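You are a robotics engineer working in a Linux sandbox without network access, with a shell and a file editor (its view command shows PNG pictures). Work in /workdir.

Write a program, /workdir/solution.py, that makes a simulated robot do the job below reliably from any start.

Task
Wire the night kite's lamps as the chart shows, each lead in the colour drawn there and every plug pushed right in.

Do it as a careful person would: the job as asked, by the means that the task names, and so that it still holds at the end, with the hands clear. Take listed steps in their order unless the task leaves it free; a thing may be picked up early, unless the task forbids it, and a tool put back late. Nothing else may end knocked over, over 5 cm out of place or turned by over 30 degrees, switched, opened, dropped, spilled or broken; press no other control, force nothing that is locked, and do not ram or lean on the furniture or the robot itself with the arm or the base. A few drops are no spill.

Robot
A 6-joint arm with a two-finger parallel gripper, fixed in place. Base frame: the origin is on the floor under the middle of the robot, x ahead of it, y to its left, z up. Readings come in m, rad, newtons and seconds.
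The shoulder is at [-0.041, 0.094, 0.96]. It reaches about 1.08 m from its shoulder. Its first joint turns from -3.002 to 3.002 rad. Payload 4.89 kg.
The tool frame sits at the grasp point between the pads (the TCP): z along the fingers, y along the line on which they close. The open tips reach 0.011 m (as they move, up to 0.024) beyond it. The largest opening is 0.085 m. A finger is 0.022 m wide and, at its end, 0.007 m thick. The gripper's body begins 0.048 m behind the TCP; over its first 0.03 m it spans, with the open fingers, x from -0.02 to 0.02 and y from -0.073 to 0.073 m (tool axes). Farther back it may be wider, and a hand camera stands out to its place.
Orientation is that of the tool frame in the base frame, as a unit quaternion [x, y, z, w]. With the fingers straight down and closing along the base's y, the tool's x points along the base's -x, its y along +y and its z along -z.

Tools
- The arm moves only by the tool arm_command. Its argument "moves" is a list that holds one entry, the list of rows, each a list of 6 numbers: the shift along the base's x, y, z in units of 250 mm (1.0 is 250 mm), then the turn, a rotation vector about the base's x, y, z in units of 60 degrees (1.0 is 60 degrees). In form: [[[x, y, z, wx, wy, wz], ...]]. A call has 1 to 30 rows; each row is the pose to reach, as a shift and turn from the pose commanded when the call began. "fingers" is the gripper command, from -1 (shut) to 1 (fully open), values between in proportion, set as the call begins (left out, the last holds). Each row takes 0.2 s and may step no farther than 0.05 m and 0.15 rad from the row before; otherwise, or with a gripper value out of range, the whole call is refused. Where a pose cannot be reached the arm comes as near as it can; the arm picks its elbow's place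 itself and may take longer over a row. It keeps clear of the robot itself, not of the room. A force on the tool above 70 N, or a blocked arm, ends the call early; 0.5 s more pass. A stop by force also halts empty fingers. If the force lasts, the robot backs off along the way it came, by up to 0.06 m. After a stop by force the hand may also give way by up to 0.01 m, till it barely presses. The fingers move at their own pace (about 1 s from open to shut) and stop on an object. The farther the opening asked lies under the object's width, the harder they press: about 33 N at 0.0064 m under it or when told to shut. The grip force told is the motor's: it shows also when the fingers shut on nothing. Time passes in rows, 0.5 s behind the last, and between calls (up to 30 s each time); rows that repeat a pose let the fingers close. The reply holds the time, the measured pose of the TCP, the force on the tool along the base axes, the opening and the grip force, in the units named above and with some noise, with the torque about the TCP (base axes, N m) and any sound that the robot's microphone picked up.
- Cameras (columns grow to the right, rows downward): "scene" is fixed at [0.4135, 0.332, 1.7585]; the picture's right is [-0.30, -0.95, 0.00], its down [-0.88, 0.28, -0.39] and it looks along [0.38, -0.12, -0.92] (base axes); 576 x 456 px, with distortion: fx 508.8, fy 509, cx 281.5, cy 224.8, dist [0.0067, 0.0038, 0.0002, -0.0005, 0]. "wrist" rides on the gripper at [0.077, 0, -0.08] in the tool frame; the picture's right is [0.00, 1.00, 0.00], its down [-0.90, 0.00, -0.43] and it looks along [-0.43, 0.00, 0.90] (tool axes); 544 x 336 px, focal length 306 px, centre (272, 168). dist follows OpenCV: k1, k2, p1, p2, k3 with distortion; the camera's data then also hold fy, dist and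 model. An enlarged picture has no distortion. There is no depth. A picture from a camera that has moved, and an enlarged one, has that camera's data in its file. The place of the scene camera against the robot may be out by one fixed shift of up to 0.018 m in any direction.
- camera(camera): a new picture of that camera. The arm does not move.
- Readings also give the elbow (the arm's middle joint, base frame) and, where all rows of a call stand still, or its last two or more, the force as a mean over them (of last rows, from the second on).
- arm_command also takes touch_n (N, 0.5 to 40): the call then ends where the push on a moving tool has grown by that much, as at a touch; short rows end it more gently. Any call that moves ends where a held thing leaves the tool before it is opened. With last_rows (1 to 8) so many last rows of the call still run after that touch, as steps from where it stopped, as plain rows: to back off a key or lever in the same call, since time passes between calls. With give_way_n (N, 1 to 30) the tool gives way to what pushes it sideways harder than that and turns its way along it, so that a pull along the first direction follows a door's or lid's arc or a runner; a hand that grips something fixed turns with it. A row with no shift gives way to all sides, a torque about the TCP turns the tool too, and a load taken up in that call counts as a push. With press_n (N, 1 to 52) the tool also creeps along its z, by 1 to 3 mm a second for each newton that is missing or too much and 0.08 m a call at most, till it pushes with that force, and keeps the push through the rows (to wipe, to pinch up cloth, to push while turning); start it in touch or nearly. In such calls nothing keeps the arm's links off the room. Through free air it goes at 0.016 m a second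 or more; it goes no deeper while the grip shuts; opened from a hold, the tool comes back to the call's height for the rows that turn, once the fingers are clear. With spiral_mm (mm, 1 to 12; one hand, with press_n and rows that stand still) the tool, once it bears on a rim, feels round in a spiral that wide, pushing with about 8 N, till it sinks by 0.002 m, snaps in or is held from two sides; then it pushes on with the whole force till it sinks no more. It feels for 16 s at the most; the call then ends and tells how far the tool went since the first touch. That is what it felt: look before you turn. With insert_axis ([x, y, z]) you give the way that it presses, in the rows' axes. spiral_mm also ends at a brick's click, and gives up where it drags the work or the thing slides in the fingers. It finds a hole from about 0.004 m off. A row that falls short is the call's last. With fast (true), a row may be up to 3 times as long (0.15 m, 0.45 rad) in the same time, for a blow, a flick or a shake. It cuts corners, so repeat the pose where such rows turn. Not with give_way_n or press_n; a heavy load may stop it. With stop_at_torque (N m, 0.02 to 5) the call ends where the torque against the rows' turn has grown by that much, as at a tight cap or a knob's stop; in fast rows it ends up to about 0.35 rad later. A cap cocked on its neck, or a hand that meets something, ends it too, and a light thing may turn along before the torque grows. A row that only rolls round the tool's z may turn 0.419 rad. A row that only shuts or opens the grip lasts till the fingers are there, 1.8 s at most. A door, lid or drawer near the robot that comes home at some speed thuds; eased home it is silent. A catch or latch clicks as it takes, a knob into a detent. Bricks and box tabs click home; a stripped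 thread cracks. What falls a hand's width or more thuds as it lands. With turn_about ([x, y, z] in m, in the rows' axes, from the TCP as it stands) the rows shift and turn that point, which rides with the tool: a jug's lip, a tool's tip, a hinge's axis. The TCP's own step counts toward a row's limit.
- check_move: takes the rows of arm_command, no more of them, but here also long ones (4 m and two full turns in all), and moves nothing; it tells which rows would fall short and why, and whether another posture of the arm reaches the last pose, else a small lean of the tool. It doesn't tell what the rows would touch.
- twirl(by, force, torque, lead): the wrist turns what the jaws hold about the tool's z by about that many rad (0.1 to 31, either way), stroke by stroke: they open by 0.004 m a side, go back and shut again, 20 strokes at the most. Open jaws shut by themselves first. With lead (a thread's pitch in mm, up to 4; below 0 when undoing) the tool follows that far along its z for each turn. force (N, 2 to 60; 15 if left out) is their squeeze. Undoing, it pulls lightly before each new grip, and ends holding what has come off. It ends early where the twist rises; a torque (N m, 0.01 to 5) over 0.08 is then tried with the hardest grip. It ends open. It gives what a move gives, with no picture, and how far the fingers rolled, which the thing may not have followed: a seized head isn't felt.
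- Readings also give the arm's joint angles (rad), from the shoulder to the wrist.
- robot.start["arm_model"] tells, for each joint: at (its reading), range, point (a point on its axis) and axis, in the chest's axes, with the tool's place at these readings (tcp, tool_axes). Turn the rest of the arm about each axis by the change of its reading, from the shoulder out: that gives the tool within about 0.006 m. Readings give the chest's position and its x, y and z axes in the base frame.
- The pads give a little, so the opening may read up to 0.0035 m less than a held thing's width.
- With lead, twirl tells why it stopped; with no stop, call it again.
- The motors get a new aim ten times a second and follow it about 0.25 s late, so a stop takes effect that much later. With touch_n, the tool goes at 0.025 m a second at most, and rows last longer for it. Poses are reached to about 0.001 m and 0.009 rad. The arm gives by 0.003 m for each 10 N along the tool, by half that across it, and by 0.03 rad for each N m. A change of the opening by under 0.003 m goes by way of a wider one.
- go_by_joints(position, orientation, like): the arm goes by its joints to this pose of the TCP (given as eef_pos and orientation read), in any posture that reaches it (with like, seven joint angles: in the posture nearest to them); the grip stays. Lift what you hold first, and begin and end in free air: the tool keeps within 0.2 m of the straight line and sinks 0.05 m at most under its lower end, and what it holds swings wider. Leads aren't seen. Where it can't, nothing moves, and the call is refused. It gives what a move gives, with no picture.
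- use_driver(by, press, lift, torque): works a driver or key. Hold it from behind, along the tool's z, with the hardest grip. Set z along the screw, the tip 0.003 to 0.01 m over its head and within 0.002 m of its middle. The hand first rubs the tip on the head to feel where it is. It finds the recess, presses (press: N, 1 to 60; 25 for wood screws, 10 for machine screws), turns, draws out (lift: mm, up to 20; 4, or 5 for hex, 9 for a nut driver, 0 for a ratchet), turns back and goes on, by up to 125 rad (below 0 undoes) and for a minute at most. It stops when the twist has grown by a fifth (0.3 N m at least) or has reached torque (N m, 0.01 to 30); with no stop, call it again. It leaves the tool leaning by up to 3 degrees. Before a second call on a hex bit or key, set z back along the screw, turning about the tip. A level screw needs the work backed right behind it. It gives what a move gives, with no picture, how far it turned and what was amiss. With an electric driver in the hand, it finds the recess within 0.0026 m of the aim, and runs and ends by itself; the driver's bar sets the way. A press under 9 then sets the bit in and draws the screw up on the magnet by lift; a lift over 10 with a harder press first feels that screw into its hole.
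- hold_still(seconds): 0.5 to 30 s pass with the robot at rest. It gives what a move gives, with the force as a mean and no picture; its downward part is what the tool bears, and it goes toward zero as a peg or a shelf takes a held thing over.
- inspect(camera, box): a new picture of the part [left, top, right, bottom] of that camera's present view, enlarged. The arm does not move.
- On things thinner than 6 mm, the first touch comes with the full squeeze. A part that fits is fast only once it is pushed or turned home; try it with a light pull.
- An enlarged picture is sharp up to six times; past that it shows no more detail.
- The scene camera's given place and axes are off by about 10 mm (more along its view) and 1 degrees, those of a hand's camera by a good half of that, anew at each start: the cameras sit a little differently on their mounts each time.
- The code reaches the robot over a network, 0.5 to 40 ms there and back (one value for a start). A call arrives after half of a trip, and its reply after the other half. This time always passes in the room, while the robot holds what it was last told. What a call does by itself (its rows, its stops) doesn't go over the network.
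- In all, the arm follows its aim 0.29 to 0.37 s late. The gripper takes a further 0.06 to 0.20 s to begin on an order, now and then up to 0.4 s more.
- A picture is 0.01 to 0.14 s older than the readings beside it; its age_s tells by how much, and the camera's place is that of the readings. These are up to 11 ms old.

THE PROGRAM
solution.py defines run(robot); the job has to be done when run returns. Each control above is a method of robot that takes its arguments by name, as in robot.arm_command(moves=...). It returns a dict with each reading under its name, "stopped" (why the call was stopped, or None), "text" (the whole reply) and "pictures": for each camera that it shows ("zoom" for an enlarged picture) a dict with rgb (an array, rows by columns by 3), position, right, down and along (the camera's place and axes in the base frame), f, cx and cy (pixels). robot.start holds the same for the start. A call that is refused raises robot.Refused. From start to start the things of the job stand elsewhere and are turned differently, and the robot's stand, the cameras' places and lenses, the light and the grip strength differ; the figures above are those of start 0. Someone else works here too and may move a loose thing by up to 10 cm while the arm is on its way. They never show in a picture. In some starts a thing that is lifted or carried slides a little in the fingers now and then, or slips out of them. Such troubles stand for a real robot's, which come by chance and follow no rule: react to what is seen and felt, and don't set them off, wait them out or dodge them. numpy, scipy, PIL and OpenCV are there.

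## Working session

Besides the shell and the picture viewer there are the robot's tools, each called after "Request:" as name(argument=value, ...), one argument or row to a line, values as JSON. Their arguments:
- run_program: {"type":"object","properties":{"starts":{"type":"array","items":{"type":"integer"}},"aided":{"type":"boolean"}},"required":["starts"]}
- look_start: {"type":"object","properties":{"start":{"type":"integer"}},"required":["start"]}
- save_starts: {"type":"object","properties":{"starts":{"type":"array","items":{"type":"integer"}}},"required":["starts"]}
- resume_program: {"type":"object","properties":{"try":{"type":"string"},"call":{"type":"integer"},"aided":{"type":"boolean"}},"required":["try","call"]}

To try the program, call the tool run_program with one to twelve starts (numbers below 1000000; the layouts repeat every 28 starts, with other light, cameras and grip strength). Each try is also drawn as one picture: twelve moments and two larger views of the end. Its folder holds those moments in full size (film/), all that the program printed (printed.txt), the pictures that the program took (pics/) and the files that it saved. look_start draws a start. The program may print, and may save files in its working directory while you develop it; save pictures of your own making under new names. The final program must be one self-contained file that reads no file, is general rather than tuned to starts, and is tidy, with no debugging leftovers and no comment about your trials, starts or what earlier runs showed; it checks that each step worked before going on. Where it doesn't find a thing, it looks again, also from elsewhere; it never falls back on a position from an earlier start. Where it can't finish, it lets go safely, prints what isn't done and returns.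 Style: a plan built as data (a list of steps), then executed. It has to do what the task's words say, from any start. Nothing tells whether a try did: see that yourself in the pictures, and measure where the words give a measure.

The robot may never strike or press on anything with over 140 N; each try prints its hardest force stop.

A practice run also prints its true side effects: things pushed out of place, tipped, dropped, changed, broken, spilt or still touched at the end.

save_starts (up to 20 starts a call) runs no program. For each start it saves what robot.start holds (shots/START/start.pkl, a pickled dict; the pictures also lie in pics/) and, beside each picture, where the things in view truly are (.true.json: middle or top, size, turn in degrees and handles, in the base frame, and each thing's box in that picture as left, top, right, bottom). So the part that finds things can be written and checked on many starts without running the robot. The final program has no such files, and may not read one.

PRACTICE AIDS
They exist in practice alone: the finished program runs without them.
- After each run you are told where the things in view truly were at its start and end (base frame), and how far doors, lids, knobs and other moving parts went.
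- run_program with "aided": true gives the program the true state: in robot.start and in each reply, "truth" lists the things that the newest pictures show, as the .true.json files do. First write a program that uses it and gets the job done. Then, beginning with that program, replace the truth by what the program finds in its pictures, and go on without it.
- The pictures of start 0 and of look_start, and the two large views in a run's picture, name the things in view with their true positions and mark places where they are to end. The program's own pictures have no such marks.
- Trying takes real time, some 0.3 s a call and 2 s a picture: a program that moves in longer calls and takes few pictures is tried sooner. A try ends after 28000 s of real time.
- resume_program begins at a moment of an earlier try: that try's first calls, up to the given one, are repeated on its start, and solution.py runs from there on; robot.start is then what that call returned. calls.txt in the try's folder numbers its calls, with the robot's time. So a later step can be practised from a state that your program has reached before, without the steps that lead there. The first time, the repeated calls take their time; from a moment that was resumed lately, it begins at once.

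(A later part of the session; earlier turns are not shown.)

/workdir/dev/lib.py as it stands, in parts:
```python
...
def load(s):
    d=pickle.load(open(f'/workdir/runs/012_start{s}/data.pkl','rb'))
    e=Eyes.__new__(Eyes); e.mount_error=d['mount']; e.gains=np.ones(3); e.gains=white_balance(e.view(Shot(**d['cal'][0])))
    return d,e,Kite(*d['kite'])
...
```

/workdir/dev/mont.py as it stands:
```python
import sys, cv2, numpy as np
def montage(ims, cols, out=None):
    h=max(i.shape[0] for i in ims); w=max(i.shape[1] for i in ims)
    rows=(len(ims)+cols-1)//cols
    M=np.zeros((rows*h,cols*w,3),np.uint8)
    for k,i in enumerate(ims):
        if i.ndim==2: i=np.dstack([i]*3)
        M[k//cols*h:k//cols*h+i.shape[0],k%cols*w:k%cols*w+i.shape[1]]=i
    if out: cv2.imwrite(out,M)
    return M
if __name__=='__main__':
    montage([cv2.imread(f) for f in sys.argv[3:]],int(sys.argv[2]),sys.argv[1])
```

View /workdir/v/a.png

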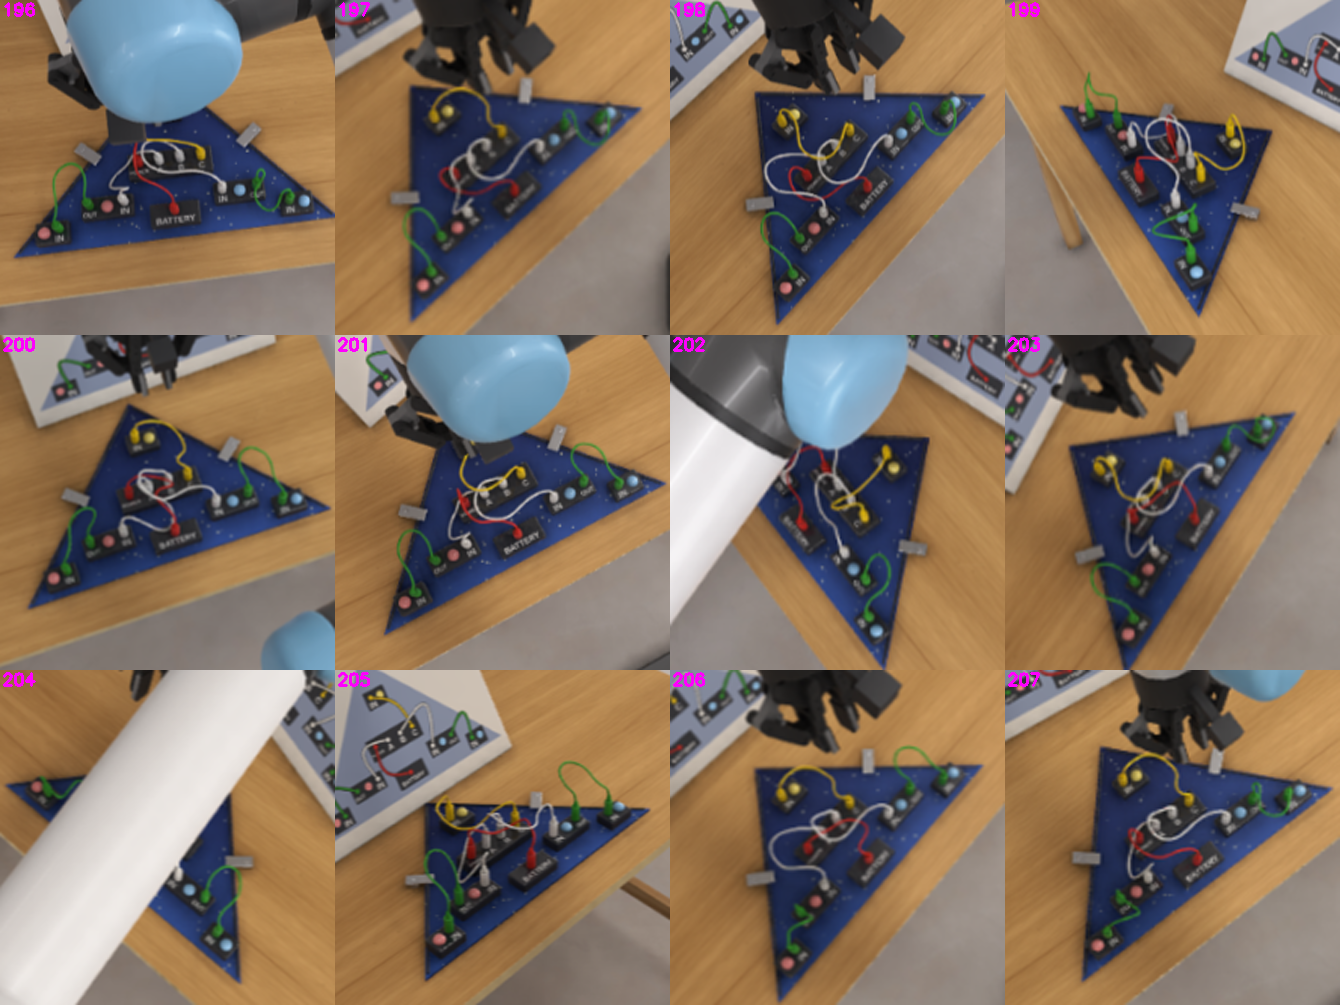

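View /workdir/v/b.png

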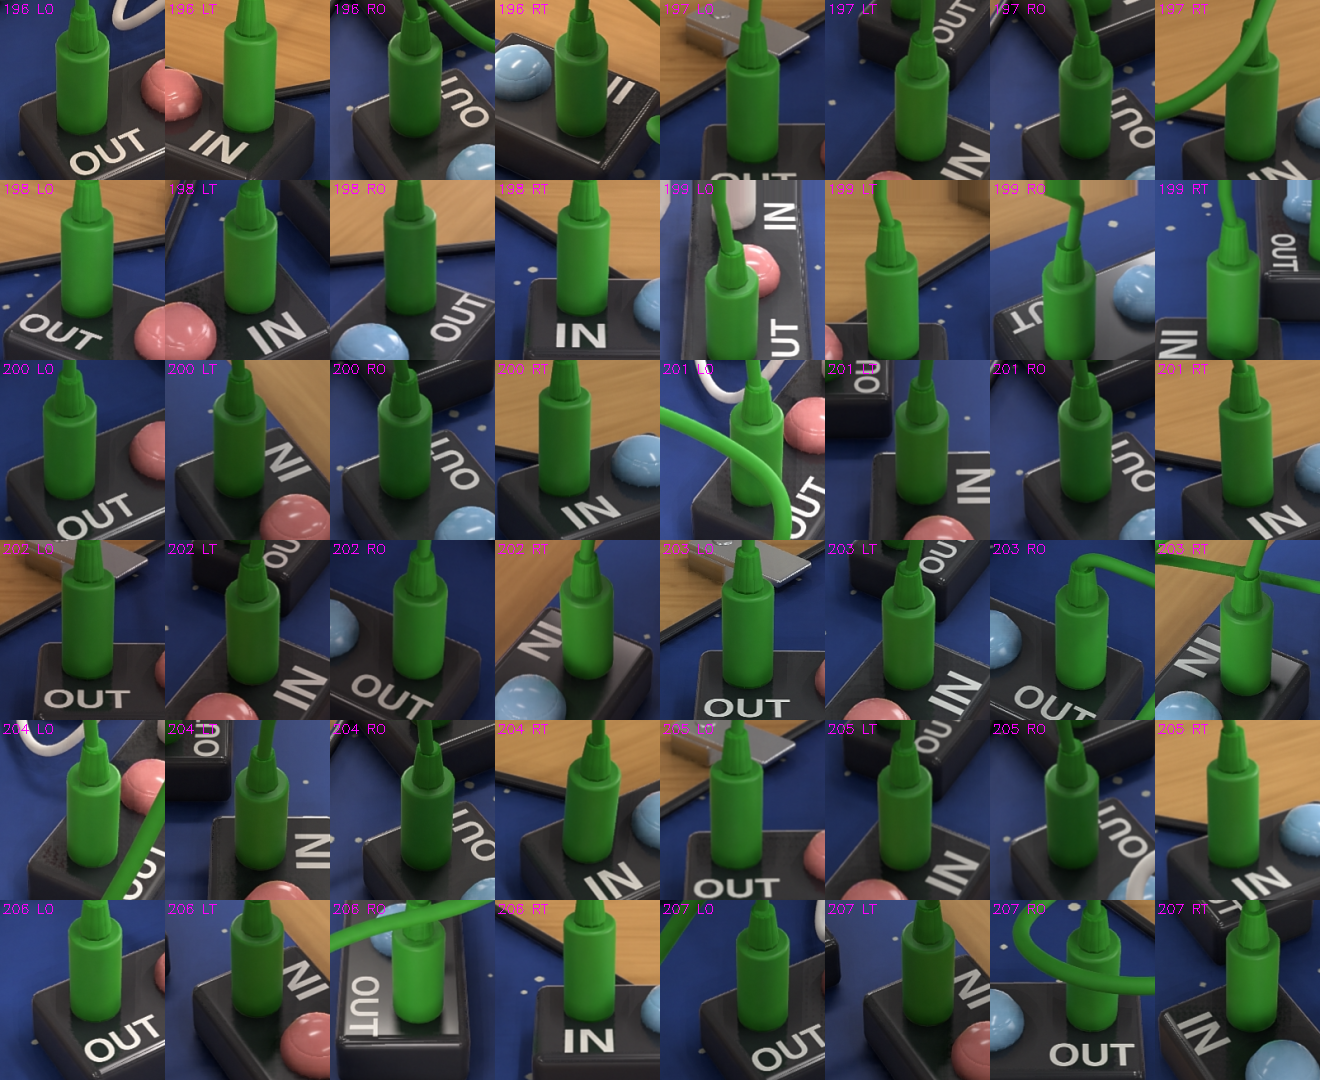

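View /workdir/v/039b.png

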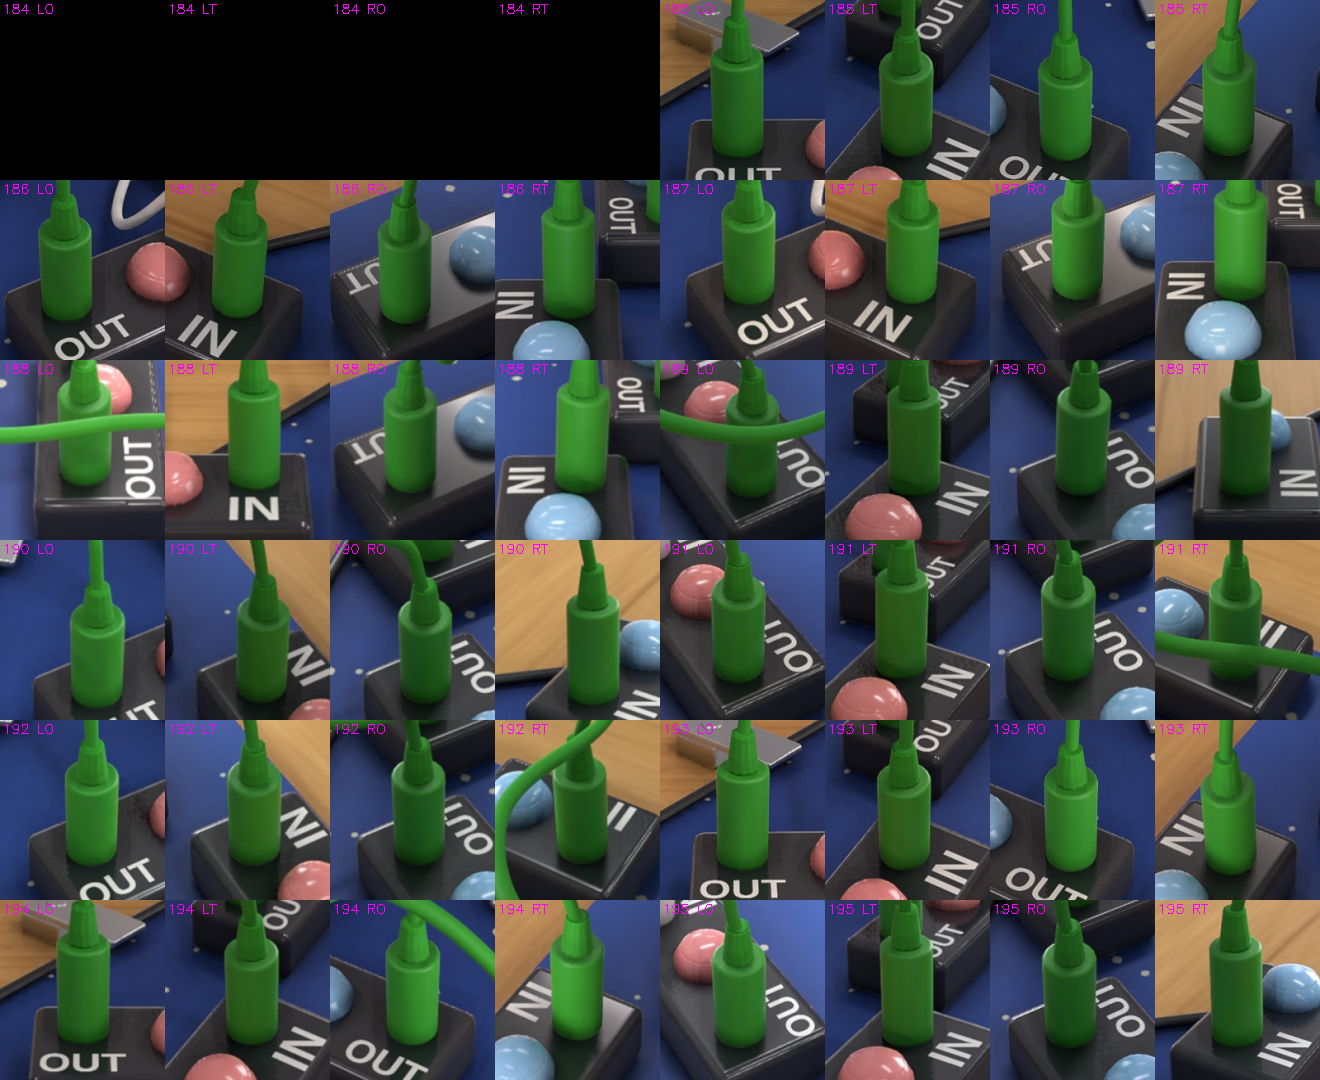

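Request:
run_program(
  starts=[184,208,209,210,211,212,213,214,215,216,217,218],
)

```text
start 184: the program ran to its end; ended at 916 s after 332 calls; force stops 0; side effects: none; picture: runs/041_start184/film.png
truly, at the start (base frame, m): red lead middle [0.862, 0.035, 0.742]; red plug middle [0.808, 0.083, 0.746], turned 172.0 degrees; red plug middle [0.844, 0.105, 0.746], turned 122.0 degrees; yellow lead middle [0.667, 0.574, 0.742]; yellow plug middle [0.621, 0.514, 0.746], turned -6.0 degrees; yellow plug middle [0.66, 0.497, 0.746], turned 140.0 degrees; white lead middle [0.629, -0.134, 0.742]; white plug middle [0.568, -0.084, 0.746], turned -164.0 degrees; white plug middle [0.603, -0.06, 0.747], turned -96.0 degrees; white lead middle [0.804, 0.677, 0.742]; white plug middle [0.788, 0.6, 0.746], turned 43.0 degrees; white plug middle [0.83, 0.602, 0.746], turned 168.0 degrees; green lead middle [0.609, -0.051, 0.742]; green plug middle [0.606, 0.016, 0.746], turned 134.0 degrees; green plug middle [0.646, 0.005, 0.746], turned 34.0 degrees; green lead middle [0.726, 0.587, 0.742]
truly, at the end (base frame, m): red lead middle [0.648, 0.318, 0.831]; red plug middle [0.681, 0.328, 0.775], turned 21.0 degrees; red plug middle [0.601, 0.28, 0.775], turned -38.0 degrees; yellow lead middle [0.737, 0.244, 0.791]; yellow plug middle [0.769, 0.291, 0.775], turned 82.0 degrees; yellow plug middle [0.681, 0.232, 0.775], turned -49.0 degrees; white lead middle [0.683, 0.345, 0.81]; white plug middle [0.681, 0.296, 0.775], turned 70.0 degrees; white plug middle [0.624, 0.354, 0.775], turned -103.0 degrees; white lead middle [0.646, 0.27, 0.819]; white plug middle [0.624, 0.206, 0.775], turned -155.0 degrees; white plug middle [0.681, 0.263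, 0.775], turned -104.0 degrees; green lead middle [0.637, 0.429, 0.814]; green plug middle [0.624, 0.406, 0.775], turned -9.0 degrees; green plug middle [0.595, 0.452, 0.775], turned -116.0 degrees; green lead middle [0.631, 0.134, 0.828]
All leads are wired as the chart shows.

start 208: the program ran to its end; ended at 939 s after 335 calls; force stops 0; side effects: none; picture: runs/041_start208/film.png
truly, at the start (base frame, m): red lead middle [0.718, -0.108, 0.742]; red plug middle [0.668, -0.056, 0.746], turned 167.0 degrees; red plug middle [0.706, -0.037, 0.746], turned 117.0 degrees; yellow lead middle [0.497, 0.623, 0.742]; yellow plug middle [0.478, 0.549, 0.746], turned 17.0 degrees; yellow plug middle [0.52, 0.55, 0.746], turned 163.0 degrees; white lead middle [0.451, -0.135, 0.742]; white plug middle [0.465, -0.057, 0.746], turned 139.0 degrees; white plug middle [0.503, -0.075, 0.746], turned 14.0 degrees; white lead middle [0.706, 0.573, 0.742]; white plug middle [0.697, 0.495, 0.746], turned 49.0 degrees; white plug middle [0.739, 0.501, 0.746], turned 174.0 degrees; green lead middle [0.541, -0.027, 0.742]; green plug middle [0.51, 0.033, 0.746], turned 169.0 degrees; green plug middle [0.552, 0.039, 0.746], turned 34.0 degrees; green lead middle [0.634, 0.536, 0.742]
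truly, at the end (base frame, m): red lead middle [0.55, 0.315, 0.803]; red plug middle [0.501, 0.28, 0.775], turned 16.0 degrees; red plug middle [0.581, 0.328, 0.775], turned 0.0 degrees; yellow lead middle [0.637, 0.245, 0.791]; yellow plug middle [0.669, 0.291, 0.775], turned 92.0 degrees; yellow plug middle [0.581, 0.232, 0.775], turned -46.0 degrees; white lead middle [0.584, 0.345, 0.807]; white plug middle [0.581, 0.297, 0.776], turned 66.0 degrees; white plug middle [0.524, 0.354, 0.775], turned -104.0 degrees; white lead middle [0.559, 0.266, 0.805]; white plug middle [0.581, 0.264, 0.775], turned -111.0 degrees; white plug middle [0.525, 0.206, 0.775], turned -102.0 degrees; green lead middle [0.528, 0.437, 0.824]; green plug middle [0.495, 0.451, 0.775], turned -78.0 degrees; green plug middle [0.524, 0.406, 0.775], turned -15.0 degrees; green lead middle [0.534, 0.134, 0.823]
Trouble with the green lead from left OUT to left tip IN: the green lead's second plug can't be grasped
Trouble with the green lead from left OUT to left tip IN: the green lead's second plug can't be grasped
All leads are wired as the chart shows.

start 209: the program ran to its end; ended at 970 s after 347 calls; force stops 0; side effects: none; picture: runs/041_start209/film.png
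truly, at the start (base frame, m): red lead middle [0.722, 0.114, 0.742]; red plug middle [0.711, 0.185, 0.746], turned 19.0 degrees; red plug middle [0.752, 0.179, 0.746], turned 37.0 degrees; yellow lead middle [0.652, 0.69, 0.742]; yellow plug middle [0.62, 0.621, 0.746], turned 6.0 degrees; yellow plug middle [0.661, 0.615, 0.746], turned 152.0 degrees; white lead middle [0.668, 0.098, 0.742]; white plug middle [0.626, 0.164, 0.746], turned -177.0 degrees; white plug middle [0.666, 0.176, 0.746], turned 20.0 degrees; white lead middle [0.807, 0.645, 0.742]; white plug middle [0.76, 0.582, 0.746], turned 18.0 degrees; white plug middle [0.799, 0.567, 0.746], turned 143.0 degrees; green lead middle [0.634, 0.004, 0.742]; green plug middle [0.604, 0.063, 0.746], turned 160.0 degrees; green plug middle [0.646, 0.07, 0.746], turned 28.0 degrees; green lead middle [0.568, 0.739, 0.742]
truly, at the end (base frame, m): red lead middle [0.604, 0.392, 0.798]; red plug middle [0.551, 0.38, 0.775], turned -23.0 degrees; red plug middle [0.631, 0.428, 0.775], turned 30.0 degrees; yellow lead middle [0.655, 0.383, 0.817]; yellow plug middle [0.631, 0.332, 0.775], turned -125.0 degrees; yellow plug middle [0.719, 0.391, 0.775], turned 82.0 degrees; white lead middle [0.63, 0.446, 0.797]; white plug middle [0.574, 0.454, 0.775], turned -105.0 degrees; white lead middle [0.595, 0.373, 0.817]; white plug middle [0.574, 0.306, 0.775], turned -138.0 degrees; white plug middle [0.631, 0.364, 0.775], turned -104.0 degrees; green lead middle [0.586, 0.526, 0.822]; green plug middle [0.574, 0.506, 0.775], turned -20.0 degrees; green plug middle [0.545, 0.552, 0.775], turned -85.0 degrees; green lead middle [0.583, 0.235, 0.827]; green plug middle [0.574, 0.254, 0.775], turned -167.0 degrees
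All leads are wired as the chart shows.

start 210: the program ran to its end; ended at 1051 s after 380 calls; force stops 0; side effects: none; picture: runs/041_start210/film.png
truly, at the start (base frame, m): red lead middle [0.79, -0.112, 0.742]; red plug middle [0.764, -0.045, 0.746], turned 144.0 degrees; red plug middle [0.806, -0.042, 0.746], turned 95.0 degrees; yellow lead middle [0.786, 0.448, 0.743]; yellow plug middle [0.79, 0.396, 0.746], turned 168.0 degrees; yellow plug middle [0.831, 0.389, 0.746], turned 168.0 degrees; white lead middle [0.731, -0.212, 0.742]; white plug middle [0.669, -0.164, 0.746], turned -159.0 degrees; white plug middle [0.702, -0.139, 0.746], turned 77.0 degrees; white lead middle [0.873, 0.592, 0.742]; white plug middle [0.856, 0.515, 0.746], turned 42.0 degrees; white plug middle [0.898, 0.517, 0.746], turned 167.0 degrees; green lead middle [0.911, -0.126, 0.742]; green plug middle [0.892, -0.062, 0.746], turned 159.0 degrees; green plug middle [0.934, -0.063, 0.746], turned 23.0 degrees; green lead middle [0.783, 0.554, 0.742]
truly, at the end (base frame, m): red lead middle [0.751, 0.216, 0.832]; red plug middle [0.781, 0.228, 0.775], turned 19.0 degrees; red plug middle [0.702, 0.18, 0.776], turned -39.0 degrees; yellow lead middle [0.804, 0.188, 0.816]; yellow plug middle [0.869, 0.191, 0.775], turned -109.0 degrees; yellow plug middle [0.781, 0.132, 0.775], turned -55.0 degrees; white lead middle [0.76, 0.244, 0.784]; white plug middle [0.724, 0.254, 0.775], turned -39.0 degrees; white plug middle [0.781, 0.196, 0.775], turned 69.0 degrees; white lead middle [0.746, 0.172, 0.821]; white plug middle [0.724, 0.106, 0.775], turned -148.0 degrees; white plug middle [0.781, 0.164, 0.775], turned -105.0 degrees; green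 lead middle [0.735, 0.325, 0.823]; green plug middle [0.724, 0.306, 0.775], turned -18.0 degrees; green plug middle [0.695, 0.352, 0.775], turned -89.0 degrees; green lead middle [0.736, 0.03, 0.816]
Trouble with the yellow lead from C to nose IN: the yellow lead's second plug can't be grasped
Trouble with the yellow lead from C to nose IN: the yellow lead's second plug can't be grasped
All leads are wired as the chart shows.

start 211: the program ran to its end; ended at 1009 s after 355 calls; force stops 0; side effects: none; picture: runs/041_start211/film.png
truly, at the start (base frame, m): red lead middle [0.865, -0.094, 0.742]; red plug middle [0.808, -0.049, 0.746], turned 175.0 degrees; red plug middle [0.842, -0.025, 0.746], turned 125.0 degrees; yellow lead middle [0.62, 0.643, 0.743]; yellow plug middle [0.563, 0.591, 0.746], turned 148.0 degrees; yellow plug middle [0.6, 0.571, 0.746], turned 149.0 degrees; white lead middle [0.543, -0.119, 0.742]; white plug middle [0.568, -0.045, 0.746], turned 130.0 degrees; white plug middle [0.603, -0.068, 0.746], turned 6.0 degrees; white lead middle [0.816, 0.646, 0.742]; white plug middle [0.788, 0.572, 0.746], turned 35.0 degrees; white plug middle [0.83, 0.568, 0.746], turned 159.0 degrees; green lead middle [0.686, -0.123, 0.742]; green plug middle [0.679, -0.056, 0.746], turned 148.0 degrees; green plug middle [0.72, -0.065, 0.746], turned 12.0 degrees; green lead middle [0.664, 0.624, 0.744]
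truly, at the end (base frame, m): red lead middle [0.644, 0.329, 0.81]; red plug middle [0.681, 0.328, 0.775], turned 41.0 degrees; red plug middle [0.601, 0.28, 0.775], turned -39.0 degrees; yellow lead middle [0.706, 0.283, 0.814]; yellow plug middle [0.681, 0.232, 0.775], turned -115.0 degrees; yellow plug middle [0.769, 0.291, 0.775], turned 89.0 degrees; white lead middle [0.682, 0.346, 0.816]; white plug middle [0.681, 0.296, 0.775], turned 68.0 degrees; white plug middle [0.624, 0.354, 0.775], turned -106.0 degrees; white lead middle [0.646, 0.269, 0.807]; white plug middle [0.624, 0.206, 0.775], turned 154.0 degrees; white plug middle [0.681, 0.264, 0.775], turned -106.0 degrees; green lead middle [0.597, 0.139, 0.828]; green plug middle [0.624, 0.154, 0.775], turned 19.0 degrees; green plug middle [0.595, 0.108, 0.775], turned -159.0 degrees; green lead middle [0.606, 0.431, 0.831]
All leads are wired as the chart shows.

start 212: the program ran to its end; ended at 903 s after 325 calls; force stops 0; side effects: none; picture: runs/041_start212/film.png
truly, at the start (base frame, m): red lead middle [0.862, 0.035, 0.742]; red plug middle [0.808, 0.083, 0.746], turned 172.0 degrees; red plug middle [0.844, 0.105, 0.746], turned 122.0 degrees; yellow lead middle [0.667, 0.574, 0.742]; yellow plug middle [0.621, 0.514, 0.746], turned -6.0 degrees; yellow plug middle [0.66, 0.497, 0.746], turned 140.0 degrees; white lead middle [0.629, -0.134, 0.742]; white plug middle [0.568, -0.084, 0.746], turned -164.0 degrees; white plug middle [0.603, -0.06, 0.747], turned -96.0 degrees; white lead middle [0.804, 0.677, 0.742]; white plug middle [0.788, 0.6, 0.746], turned 43.0 degrees; white plug middle [0.83, 0.602, 0.746], turned 168.0 degrees; green lead middle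 [0.609, -0.051, 0.742]; green plug middle [0.606, 0.016, 0.746], turned 134.0 degrees; green plug middle [0.646, 0.005, 0.746], turned 34.0 degrees; green lead middle [0.726, 0.587, 0.742]
truly, at the end (base frame, m): red lead middle [0.655, 0.283, 0.8]; red plug middle [0.681, 0.328, 0.775], turned 20.0 degrees; red plug middle [0.601, 0.28, 0.775], turned -14.0 degrees; yellow lead middle [0.74, 0.243, 0.794]; yellow plug middle [0.769, 0.291, 0.775], turned 86.0 degrees; yellow plug middle [0.681, 0.232, 0.775], turned -40.0 degrees; white lead middle [0.684, 0.345, 0.808]; white plug middle [0.681, 0.296, 0.775], turned 69.0 degrees; white plug middle [0.624, 0.354, 0.775], turned -96.0 degrees; white lead middle [0.648, 0.271, 0.826]; white plug middle [0.624, 0.207, 0.775], turned -146.0 degrees; white plug middle [0.681, 0.264, 0.775], turned -104.0 degrees; green lead middle [0.636, 0.431, 0.814]; green plug middle [0.624, 0.406, 0.775], turned -12.0 degrees; green plug middle [0.595, 0.452, 0.775], turned -127.0 degrees; green lead middle [0.631, 0.135, 0.828]
All leads are wired as the chart shows.

start 213: the program ran to its end; ended at 929 s after 336 calls; force stops 0; side effects: none; picture: runs/041_start213/film.png
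truly, at the start (base frame, m): red lead middle [0.801, -0.107, 0.742]; red plug middle [0.772, -0.041, 0.746], turned 146.0 degrees; red plug middle [0.814, -0.036, 0.746], turned 97.0 degrees; yellow lead middle [0.542, 0.604, 0.742]; yellow plug middle [0.543, 0.528, 0.746], turned 32.0 degrees; yellow plug middle [0.583, 0.54, 0.746], turned 178.0 degrees; white lead middle [0.644, -0.012, 0.742]; white plug middle [0.67, 0.051, 0.746], turned 150.0 degrees; white plug middle [0.71, 0.037, 0.746], turned -10.0 degrees; white lead middle [0.802, 0.642, 0.742]; white plug middle [0.806, 0.563, 0.746], turned 58.0 degrees; white plug middle [0.846, 0.577, 0.746], turned -177.0 degrees; green lead middle [0.636, -0.083, 0.742]; green plug middle [0.643, -0.016, 0.747], turned -165.0 degrees; green plug middle [0.681, -0.033, 0.746], turned 16.0 degrees; green lead middle [0.74, 0.579, 0.742]
truly, at the end (base frame, m): red lead middle [0.645, 0.32, 0.79]; red plug middle [0.681, 0.328, 0.775], turned 48.0 degrees; red plug middle [0.6, 0.28, 0.776], turned -30.0 degrees; yellow lead middle [0.739, 0.242, 0.795]; yellow plug middle [0.769, 0.291, 0.775], turned 88.0 degrees; yellow plug middle [0.681, 0.232, 0.775], turned -47.0 degrees; white lead middle [0.664, 0.262, 0.836]; white plug middle [0.681, 0.264, 0.775], turned 69.0 degrees; white plug middle [0.624, 0.206, 0.775], turned 54.0 degrees; white lead middle [0.652, 0.341, 0.786]; white plug middle [0.681, 0.296, 0.775], turned -117.0 degrees; white plug middle [0.624, 0.354, 0.775], turned 156.0 degrees; green lead middle [0.625, 0.42, 0.832]; green plug middle [0.624, 0.406, 0.775], turned -22.0 degrees; green plug middle [0.595, 0.452, 0.775], turned -90.0 degrees; green lead middle [0.631, 0.134,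 0.828]
Trouble with the red lead from POWER to BATTERY: the grasp missed: the fingers shut to 10.2 mm
All leads are wired as the chart shows.

start 214: the program ran to its end; ended at 1055 s after 383 calls; force stops 0; side effects: none; picture: runs/041_start214/film.png
truly, at the start (base frame, m): red lead middle [0.713, -0.041, 0.742]; red plug middle [0.697, 0.029, 0.746], turned 136.0 degrees; red plug middle [0.739, 0.026, 0.746], turned 86.0 degrees; yellow lead middle [0.614, 0.521, 0.742]; yellow plug middle [0.618, 0.451, 0.746], turned 15.0 degrees; yellow plug middle [0.66, 0.457, 0.746], turned 83.0 degrees; white lead middle [0.488, -0.13, 0.742]; white plug middle [0.479, -0.052, 0.746], turned 156.0 degrees; white plug middle [0.52, -0.058, 0.746], turned 32.0 degrees; white lead middle [0.824, 0.597, 0.742]; white plug middle [0.805, 0.52, 0.746], turned 41.0 degrees; white plug middle [0.847, 0.521, 0.746], turned 166.0 degrees; green lead middle [0.609, -0.064, 0.742]; green plug middle [0.604, 0.003, 0.746], turned 146.0 degrees; green plug middle [0.645, -0.008, 0.746], turned 10.0 degrees; green lead middle [0.671, 0.612, 0.742]
truly, at the end (base frame, m): red lead middle [0.599, 0.262, 0.834]; red plug middle [0.631, 0.278, 0.775], turned 19.0 degrees; red plug middle [0.551, 0.23, 0.775], turned -43.0 degrees; yellow lead middle [0.689, 0.193, 0.794]; yellow plug middle [0.719, 0.241, 0.775], turned 82.0 degrees; yellow plug middle [0.631, 0.182, 0.775], turned -45.0 degrees; white lead middle [0.61, 0.294, 0.784]; white plug middle [0.574, 0.304, 0.775], turned -38.0 degrees; white plug middle [0.631, 0.246, 0.775], turned 70.0 degrees; white lead middle [0.597, 0.219, 0.829]; white plug middle [0.574, 0.156, 0.775],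 turned -129.0 degrees; white plug middle [0.631, 0.214, 0.775], turned -106.0 degrees; green lead middle [0.552, 0.375, 0.832]; green plug middle [0.545, 0.402, 0.775], turned 103.0 degrees; green plug middle [0.574, 0.356, 0.775], turned -9.0 degrees; green lead middle [0.546, 0.089, 0.826]
Trouble with the yellow lead from C to nose IN: the yellow lead's second plug can't be grasped
Trouble with the yellow lead from C to nose IN: the yellow lead's second plug can't be grasped
All leads are wired as the chart shows.

start 215: the program ran to its end; ended at 1017 s after 362 calls; force stops 0; side effects: none; picture: runs/041_start215/film.png
truly, at the start (base frame, m): red lead middle [0.834, -0.027, 0.742]; red plug middle [0.851, 0.042, 0.746], turned 109.0 degrees; red plug middle [0.887, 0.021, 0.746], turned 59.0 degrees; yellow lead middle [0.622, 0.627, 0.742]; yellow plug middle [0.641, 0.553, 0.746], turned 46.0 degrees; yellow plug middle [0.677, 0.575, 0.746], turned -168.0 degrees; white lead middle [0.746, 0.007, 0.742]; white plug middle [0.687, 0.061, 0.746], turned -163.0 degrees; white plug middle [0.723, 0.083, 0.746], turned 73.0 degrees; white lead middle [0.846, 0.571, 0.742]; white plug middle [0.788, 0.517, 0.746], turned 8.0 degrees; white plug middle [0.824, 0.495, 0.746], turned 133.0 degrees; green lead middle [0.603, -0.081, 0.742]; green plug middle [0.601, -0.015, 0.746], turned 143.0 degrees; green plug middle [0.641, -0.027, 0.746], turned 7.0 degrees; green lead middle [0.78, 0.674, 0.742]
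truly, at the end (base frame, m): red lead middle [0.695, 0.327, 0.823]; red plug middle [0.731, 0.328, 0.775], turned 47.0 degrees; red plug middle [0.651, 0.28, 0.775], turned -26.0 degrees; yellow lead middle [0.789, 0.243, 0.793]; yellow plug middle [0.819, 0.291, 0.775], turned 95.0 degrees; yellow plug middle [0.731, 0.232, 0.775], turned -58.0 degrees; white lead middle [0.711, 0.345, 0.785]; white plug middle [0.674, 0.354, 0.775], turned -24.0 degrees; white plug middle [0.731, 0.296, 0.775], turned 69.0 degrees; white lead middle [0.699, 0.269, 0.83]; white plug middle [0.674, 0.206, 0.775], turned -135.0 degrees; white plug middle [0.731, 0.264, 0.775], turned -107.0 degrees; green lead middle [0.684, 0.426, 0.825]; green plug middle [0.674, 0.406, 0.775], turned -19.0 degrees; green plug middle [0.645, 0.452, 0.775], turned -89.0 degrees; green lead middle [0.64, 0.136, 0.814]
All leads are wired as the chart shows.

start 216: the program ran to its end; ended at 985 s after 356 calls; force stops 0; side effects: none; picture: runs/041_start216/film.png
truly, at the start (base frame, m): red lead middle [0.82, 0.024, 0.742]; red plug middle [0.786, 0.088, 0.746], turned 151.0 degrees; red plug middle [0.828, 0.095, 0.746], turned 101.0 degrees; yellow lead middle [0.725, 0.604, 0.742]; yellow plug middle [0.707, 0.529, 0.746], turned 17.0 degrees; yellow plug middle [0.748, 0.531, 0.746], turned 163.0 degrees; white lead middle [0.672, 0.062, 0.742]; white plug middle [0.674, 0.131, 0.746], turned 168.0 degrees; white plug middle [0.716, 0.132, 0.746], turned 13.0 degrees; white lead middle [0.745, 0.761, 0.742]; white plug middle [0.762, 0.684, 0.746], turned 68.0 degrees; white plug middle [0.799, 0.704, 0.746], turned -167.0 degrees; green lead middle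 [0.679, -0.03, 0.742]; green plug middle [0.682, 0.036, 0.746], turned 156.0 degrees; green plug middle [0.721, 0.021, 0.746], turned 2.0 degrees; green lead middle [0.801, 0.585, 0.742]
truly, at the end (base frame, m): red lead middle [0.658, 0.349, 0.802]; red plug middle [0.681, 0.378, 0.775], turned 59.0 degrees; red plug middle [0.601, 0.33, 0.775], turned -31.0 degrees; yellow lead middle [0.735, 0.295, 0.79]; yellow plug middle [0.769, 0.341, 0.775], turned 82.0 degrees; yellow plug middle [0.681, 0.282, 0.775], turned -39.0 degrees; white lead middle [0.683, 0.392, 0.811]; white plug middle [0.681, 0.346, 0.775], turned 69.0 degrees; white plug middle [0.624, 0.404, 0.775], turned -101.0 degrees; white lead middle [0.662, 0.303, 0.798]; white plug middle [0.681, 0.313, 0.775], turned -106.0 degrees; white plug middle [0.624, 0.256, 0.775], turned -129.0 degrees; green lead middle [0.636, 0.478, 0.815]; green plug middle [0.624, 0.456, 0.775], turned -21.0 degrees; green plug middle [0.595, 0.502, 0.775], turned -126.0 degrees; green lead middle [0.596, 0.192, 0.815]
All leads are wired as the chart shows.

start 217: the program ran to its end; ended at 889 s after 327 calls; force stops 0; side effects: none; picture: runs/041_start217/film.png
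truly, at the start (base frame, m): red lead middle [0.638, -0.073, 0.742]; red plug middle [0.611, -0.005, 0.746], turned 162.0 degrees; red plug middle [0.653, -0.006, 0.746], turned 27.0 degrees; yellow lead middle [0.521, 0.589, 0.742]; yellow plug middle [0.495, 0.518, 0.746], turned 11.0 degrees; yellow plug middle [0.537, 0.515, 0.746], turned 157.0 degrees; white lead middle [0.534, -0.072, 0.742]; white plug middle [0.523, 0.006, 0.746], turned 157.0 degrees; white plug middle [0.564, 0.001, 0.746], turned 33.0 degrees; white lead middle [0.68, 0.506, 0.742]; white plug middle [0.628, 0.447, 0.746], turned 13.0 degrees; white plug middle [0.665, 0.428, 0.746], turned 138.0 degrees; green lead middle [0.595, -0.183, 0.742]; green plug middle [0.584, -0.117, 0.746], turned 153.0 degrees; green plug middle [0.626, -0.124, 0.746], turned -1.0 degrees; green lead middle [0.655, 0.608, 0.742]
truly, at the end (base frame, m): red lead middle [0.547, 0.28, 0.806]; red plug middle [0.581, 0.278, 0.775], turned 57.0 degrees; red plug middle [0.501, 0.23, 0.775], turned -19.0 degrees; yellow lead middle [0.64, 0.191, 0.796]; yellow plug middle [0.669, 0.241, 0.775], turned 95.0 degrees; yellow plug middle [0.581, 0.182, 0.775], turned -49.0 degrees; white lead middle [0.562, 0.297, 0.785]; white plug middle [0.524, 0.304, 0.775], turned -22.0 degrees; white plug middle [0.581, 0.246, 0.775], turned 70.0 degrees; white lead middle [0.559, 0.22, 0.817]; white plug middle [0.581, 0.214, 0.775], turned -114.0 degrees; white plug middle [0.524, 0.156, 0.775], turned -82.0 degrees; green lead middle [0.496, 0.373, 0.828]; green plug middle [0.495, 0.402, 0.775], turned 103.0 degrees; green plug middle [0.524, 0.356, 0.775], turned -21.0 degrees; green lead middle [0.496, 0.09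, 0.824]
All leads are wired as the chart shows.

start 218: the program ran to its end; ended at 917 s after 330 calls; force stops 0; side effects: none; picture: runs/041_start218/film.png
truly, at the start (base frame, m): red lead middle [0.639, -0.011, 0.742]; red plug middle [0.663, 0.056, 0.746], turned 102.0 degrees; red plug middle [0.697, 0.031, 0.746], turned 50.0 degrees; yellow lead middle [0.554, 0.589, 0.742]; yellow plug middle [0.502, 0.533, 0.746], turned -12.0 degrees; yellow plug middle [0.539, 0.515, 0.746], turned 134.0 degrees; white lead middle [0.542, -0.089, 0.742]; white plug middle [0.498, -0.024, 0.746], turned -177.0 degrees; white plug middle [0.538, -0.011, 0.746], turned 56.0 degrees; white lead middle [0.798, 0.66, 0.742]; white plug middle [0.745, 0.602, 0.746], turned 13.0 degrees; white plug middle [0.783, 0.583, 0.746], turned 138.0 degrees; green lead middle [0.581, 0.009, 0.742]; green plug middle [0.576, 0.076, 0.746], turned 145.0 degrees; green plug middle [0.617, 0.065, 0.746], turned 11.0 degrees; green lead middle [0.668, 0.538, 0.742]
truly, at the end (base frame, m): red lead middle [0.554, 0.291, 0.807]; red plug middle [0.501, 0.28, 0.775], turned -13.0 degrees; red plug middle [0.581, 0.328, 0.775], turned 49.0 degrees; yellow lead middle [0.639, 0.243, 0.793]; yellow plug middle [0.669, 0.291, 0.775], turned 91.0 degrees; yellow plug middle [0.581, 0.232, 0.775], turned -41.0 degrees; white lead middle [0.583, 0.346, 0.802]; white plug middle [0.581, 0.296, 0.775], turned 68.0 degrees; white plug middle [0.524, 0.354, 0.775], turned -89.0 degrees; white lead middle [0.546, 0.269, 0.82]; white plug middle [0.524, 0.206, 0.775], turned 162.0 degrees; white plug middle [0.581, 0.264, 0.775], turned -106.0 degrees; green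 lead middle [0.538, 0.426, 0.819]; green plug middle [0.524, 0.406, 0.775], turned -21.0 degrees; green plug middle [0.496, 0.451, 0.776], turned -94.0 degrees; green lead middle [0.534, 0.133, 0.825]
All leads are wired as the chart shows.
```

```bash
cd /workdir; python3 dev/verify.py 041; python3 - <<'P'
import glob,os,json,cv2,numpy as np,sys
sys.path.insert(0,'dev')
from mont import montage
run='runs/041_start209'; spot=np.array([0.631,0.396,0.7675]); out=[]
fs=sorted(glob.glob(run+'/pics/*zoom.json'),key=lambda f:-int(os.path.basename(f).split('_')[0]))
for f in fs[:40]:
    p=json.load(open(f)); l=np.array([p['right'],p['down'],p['along']])@(spot-p['position']); px=l[:2]/l[2]*p['f']+[p['cx'],p['cy']]
    if np.abs(px-[272,168]).max()<70 and l[2]<.36:
        im=cv2.imread(f[:-4]+'png')[::-1,::-1].copy(); cv2.putText(im,os.path.basename(f),(2,15),0,.5,(255,0,255),1); out.append(im)
print(len(out)); montage(out[:4],2,'v/c.png')
P
```

```text
2
```

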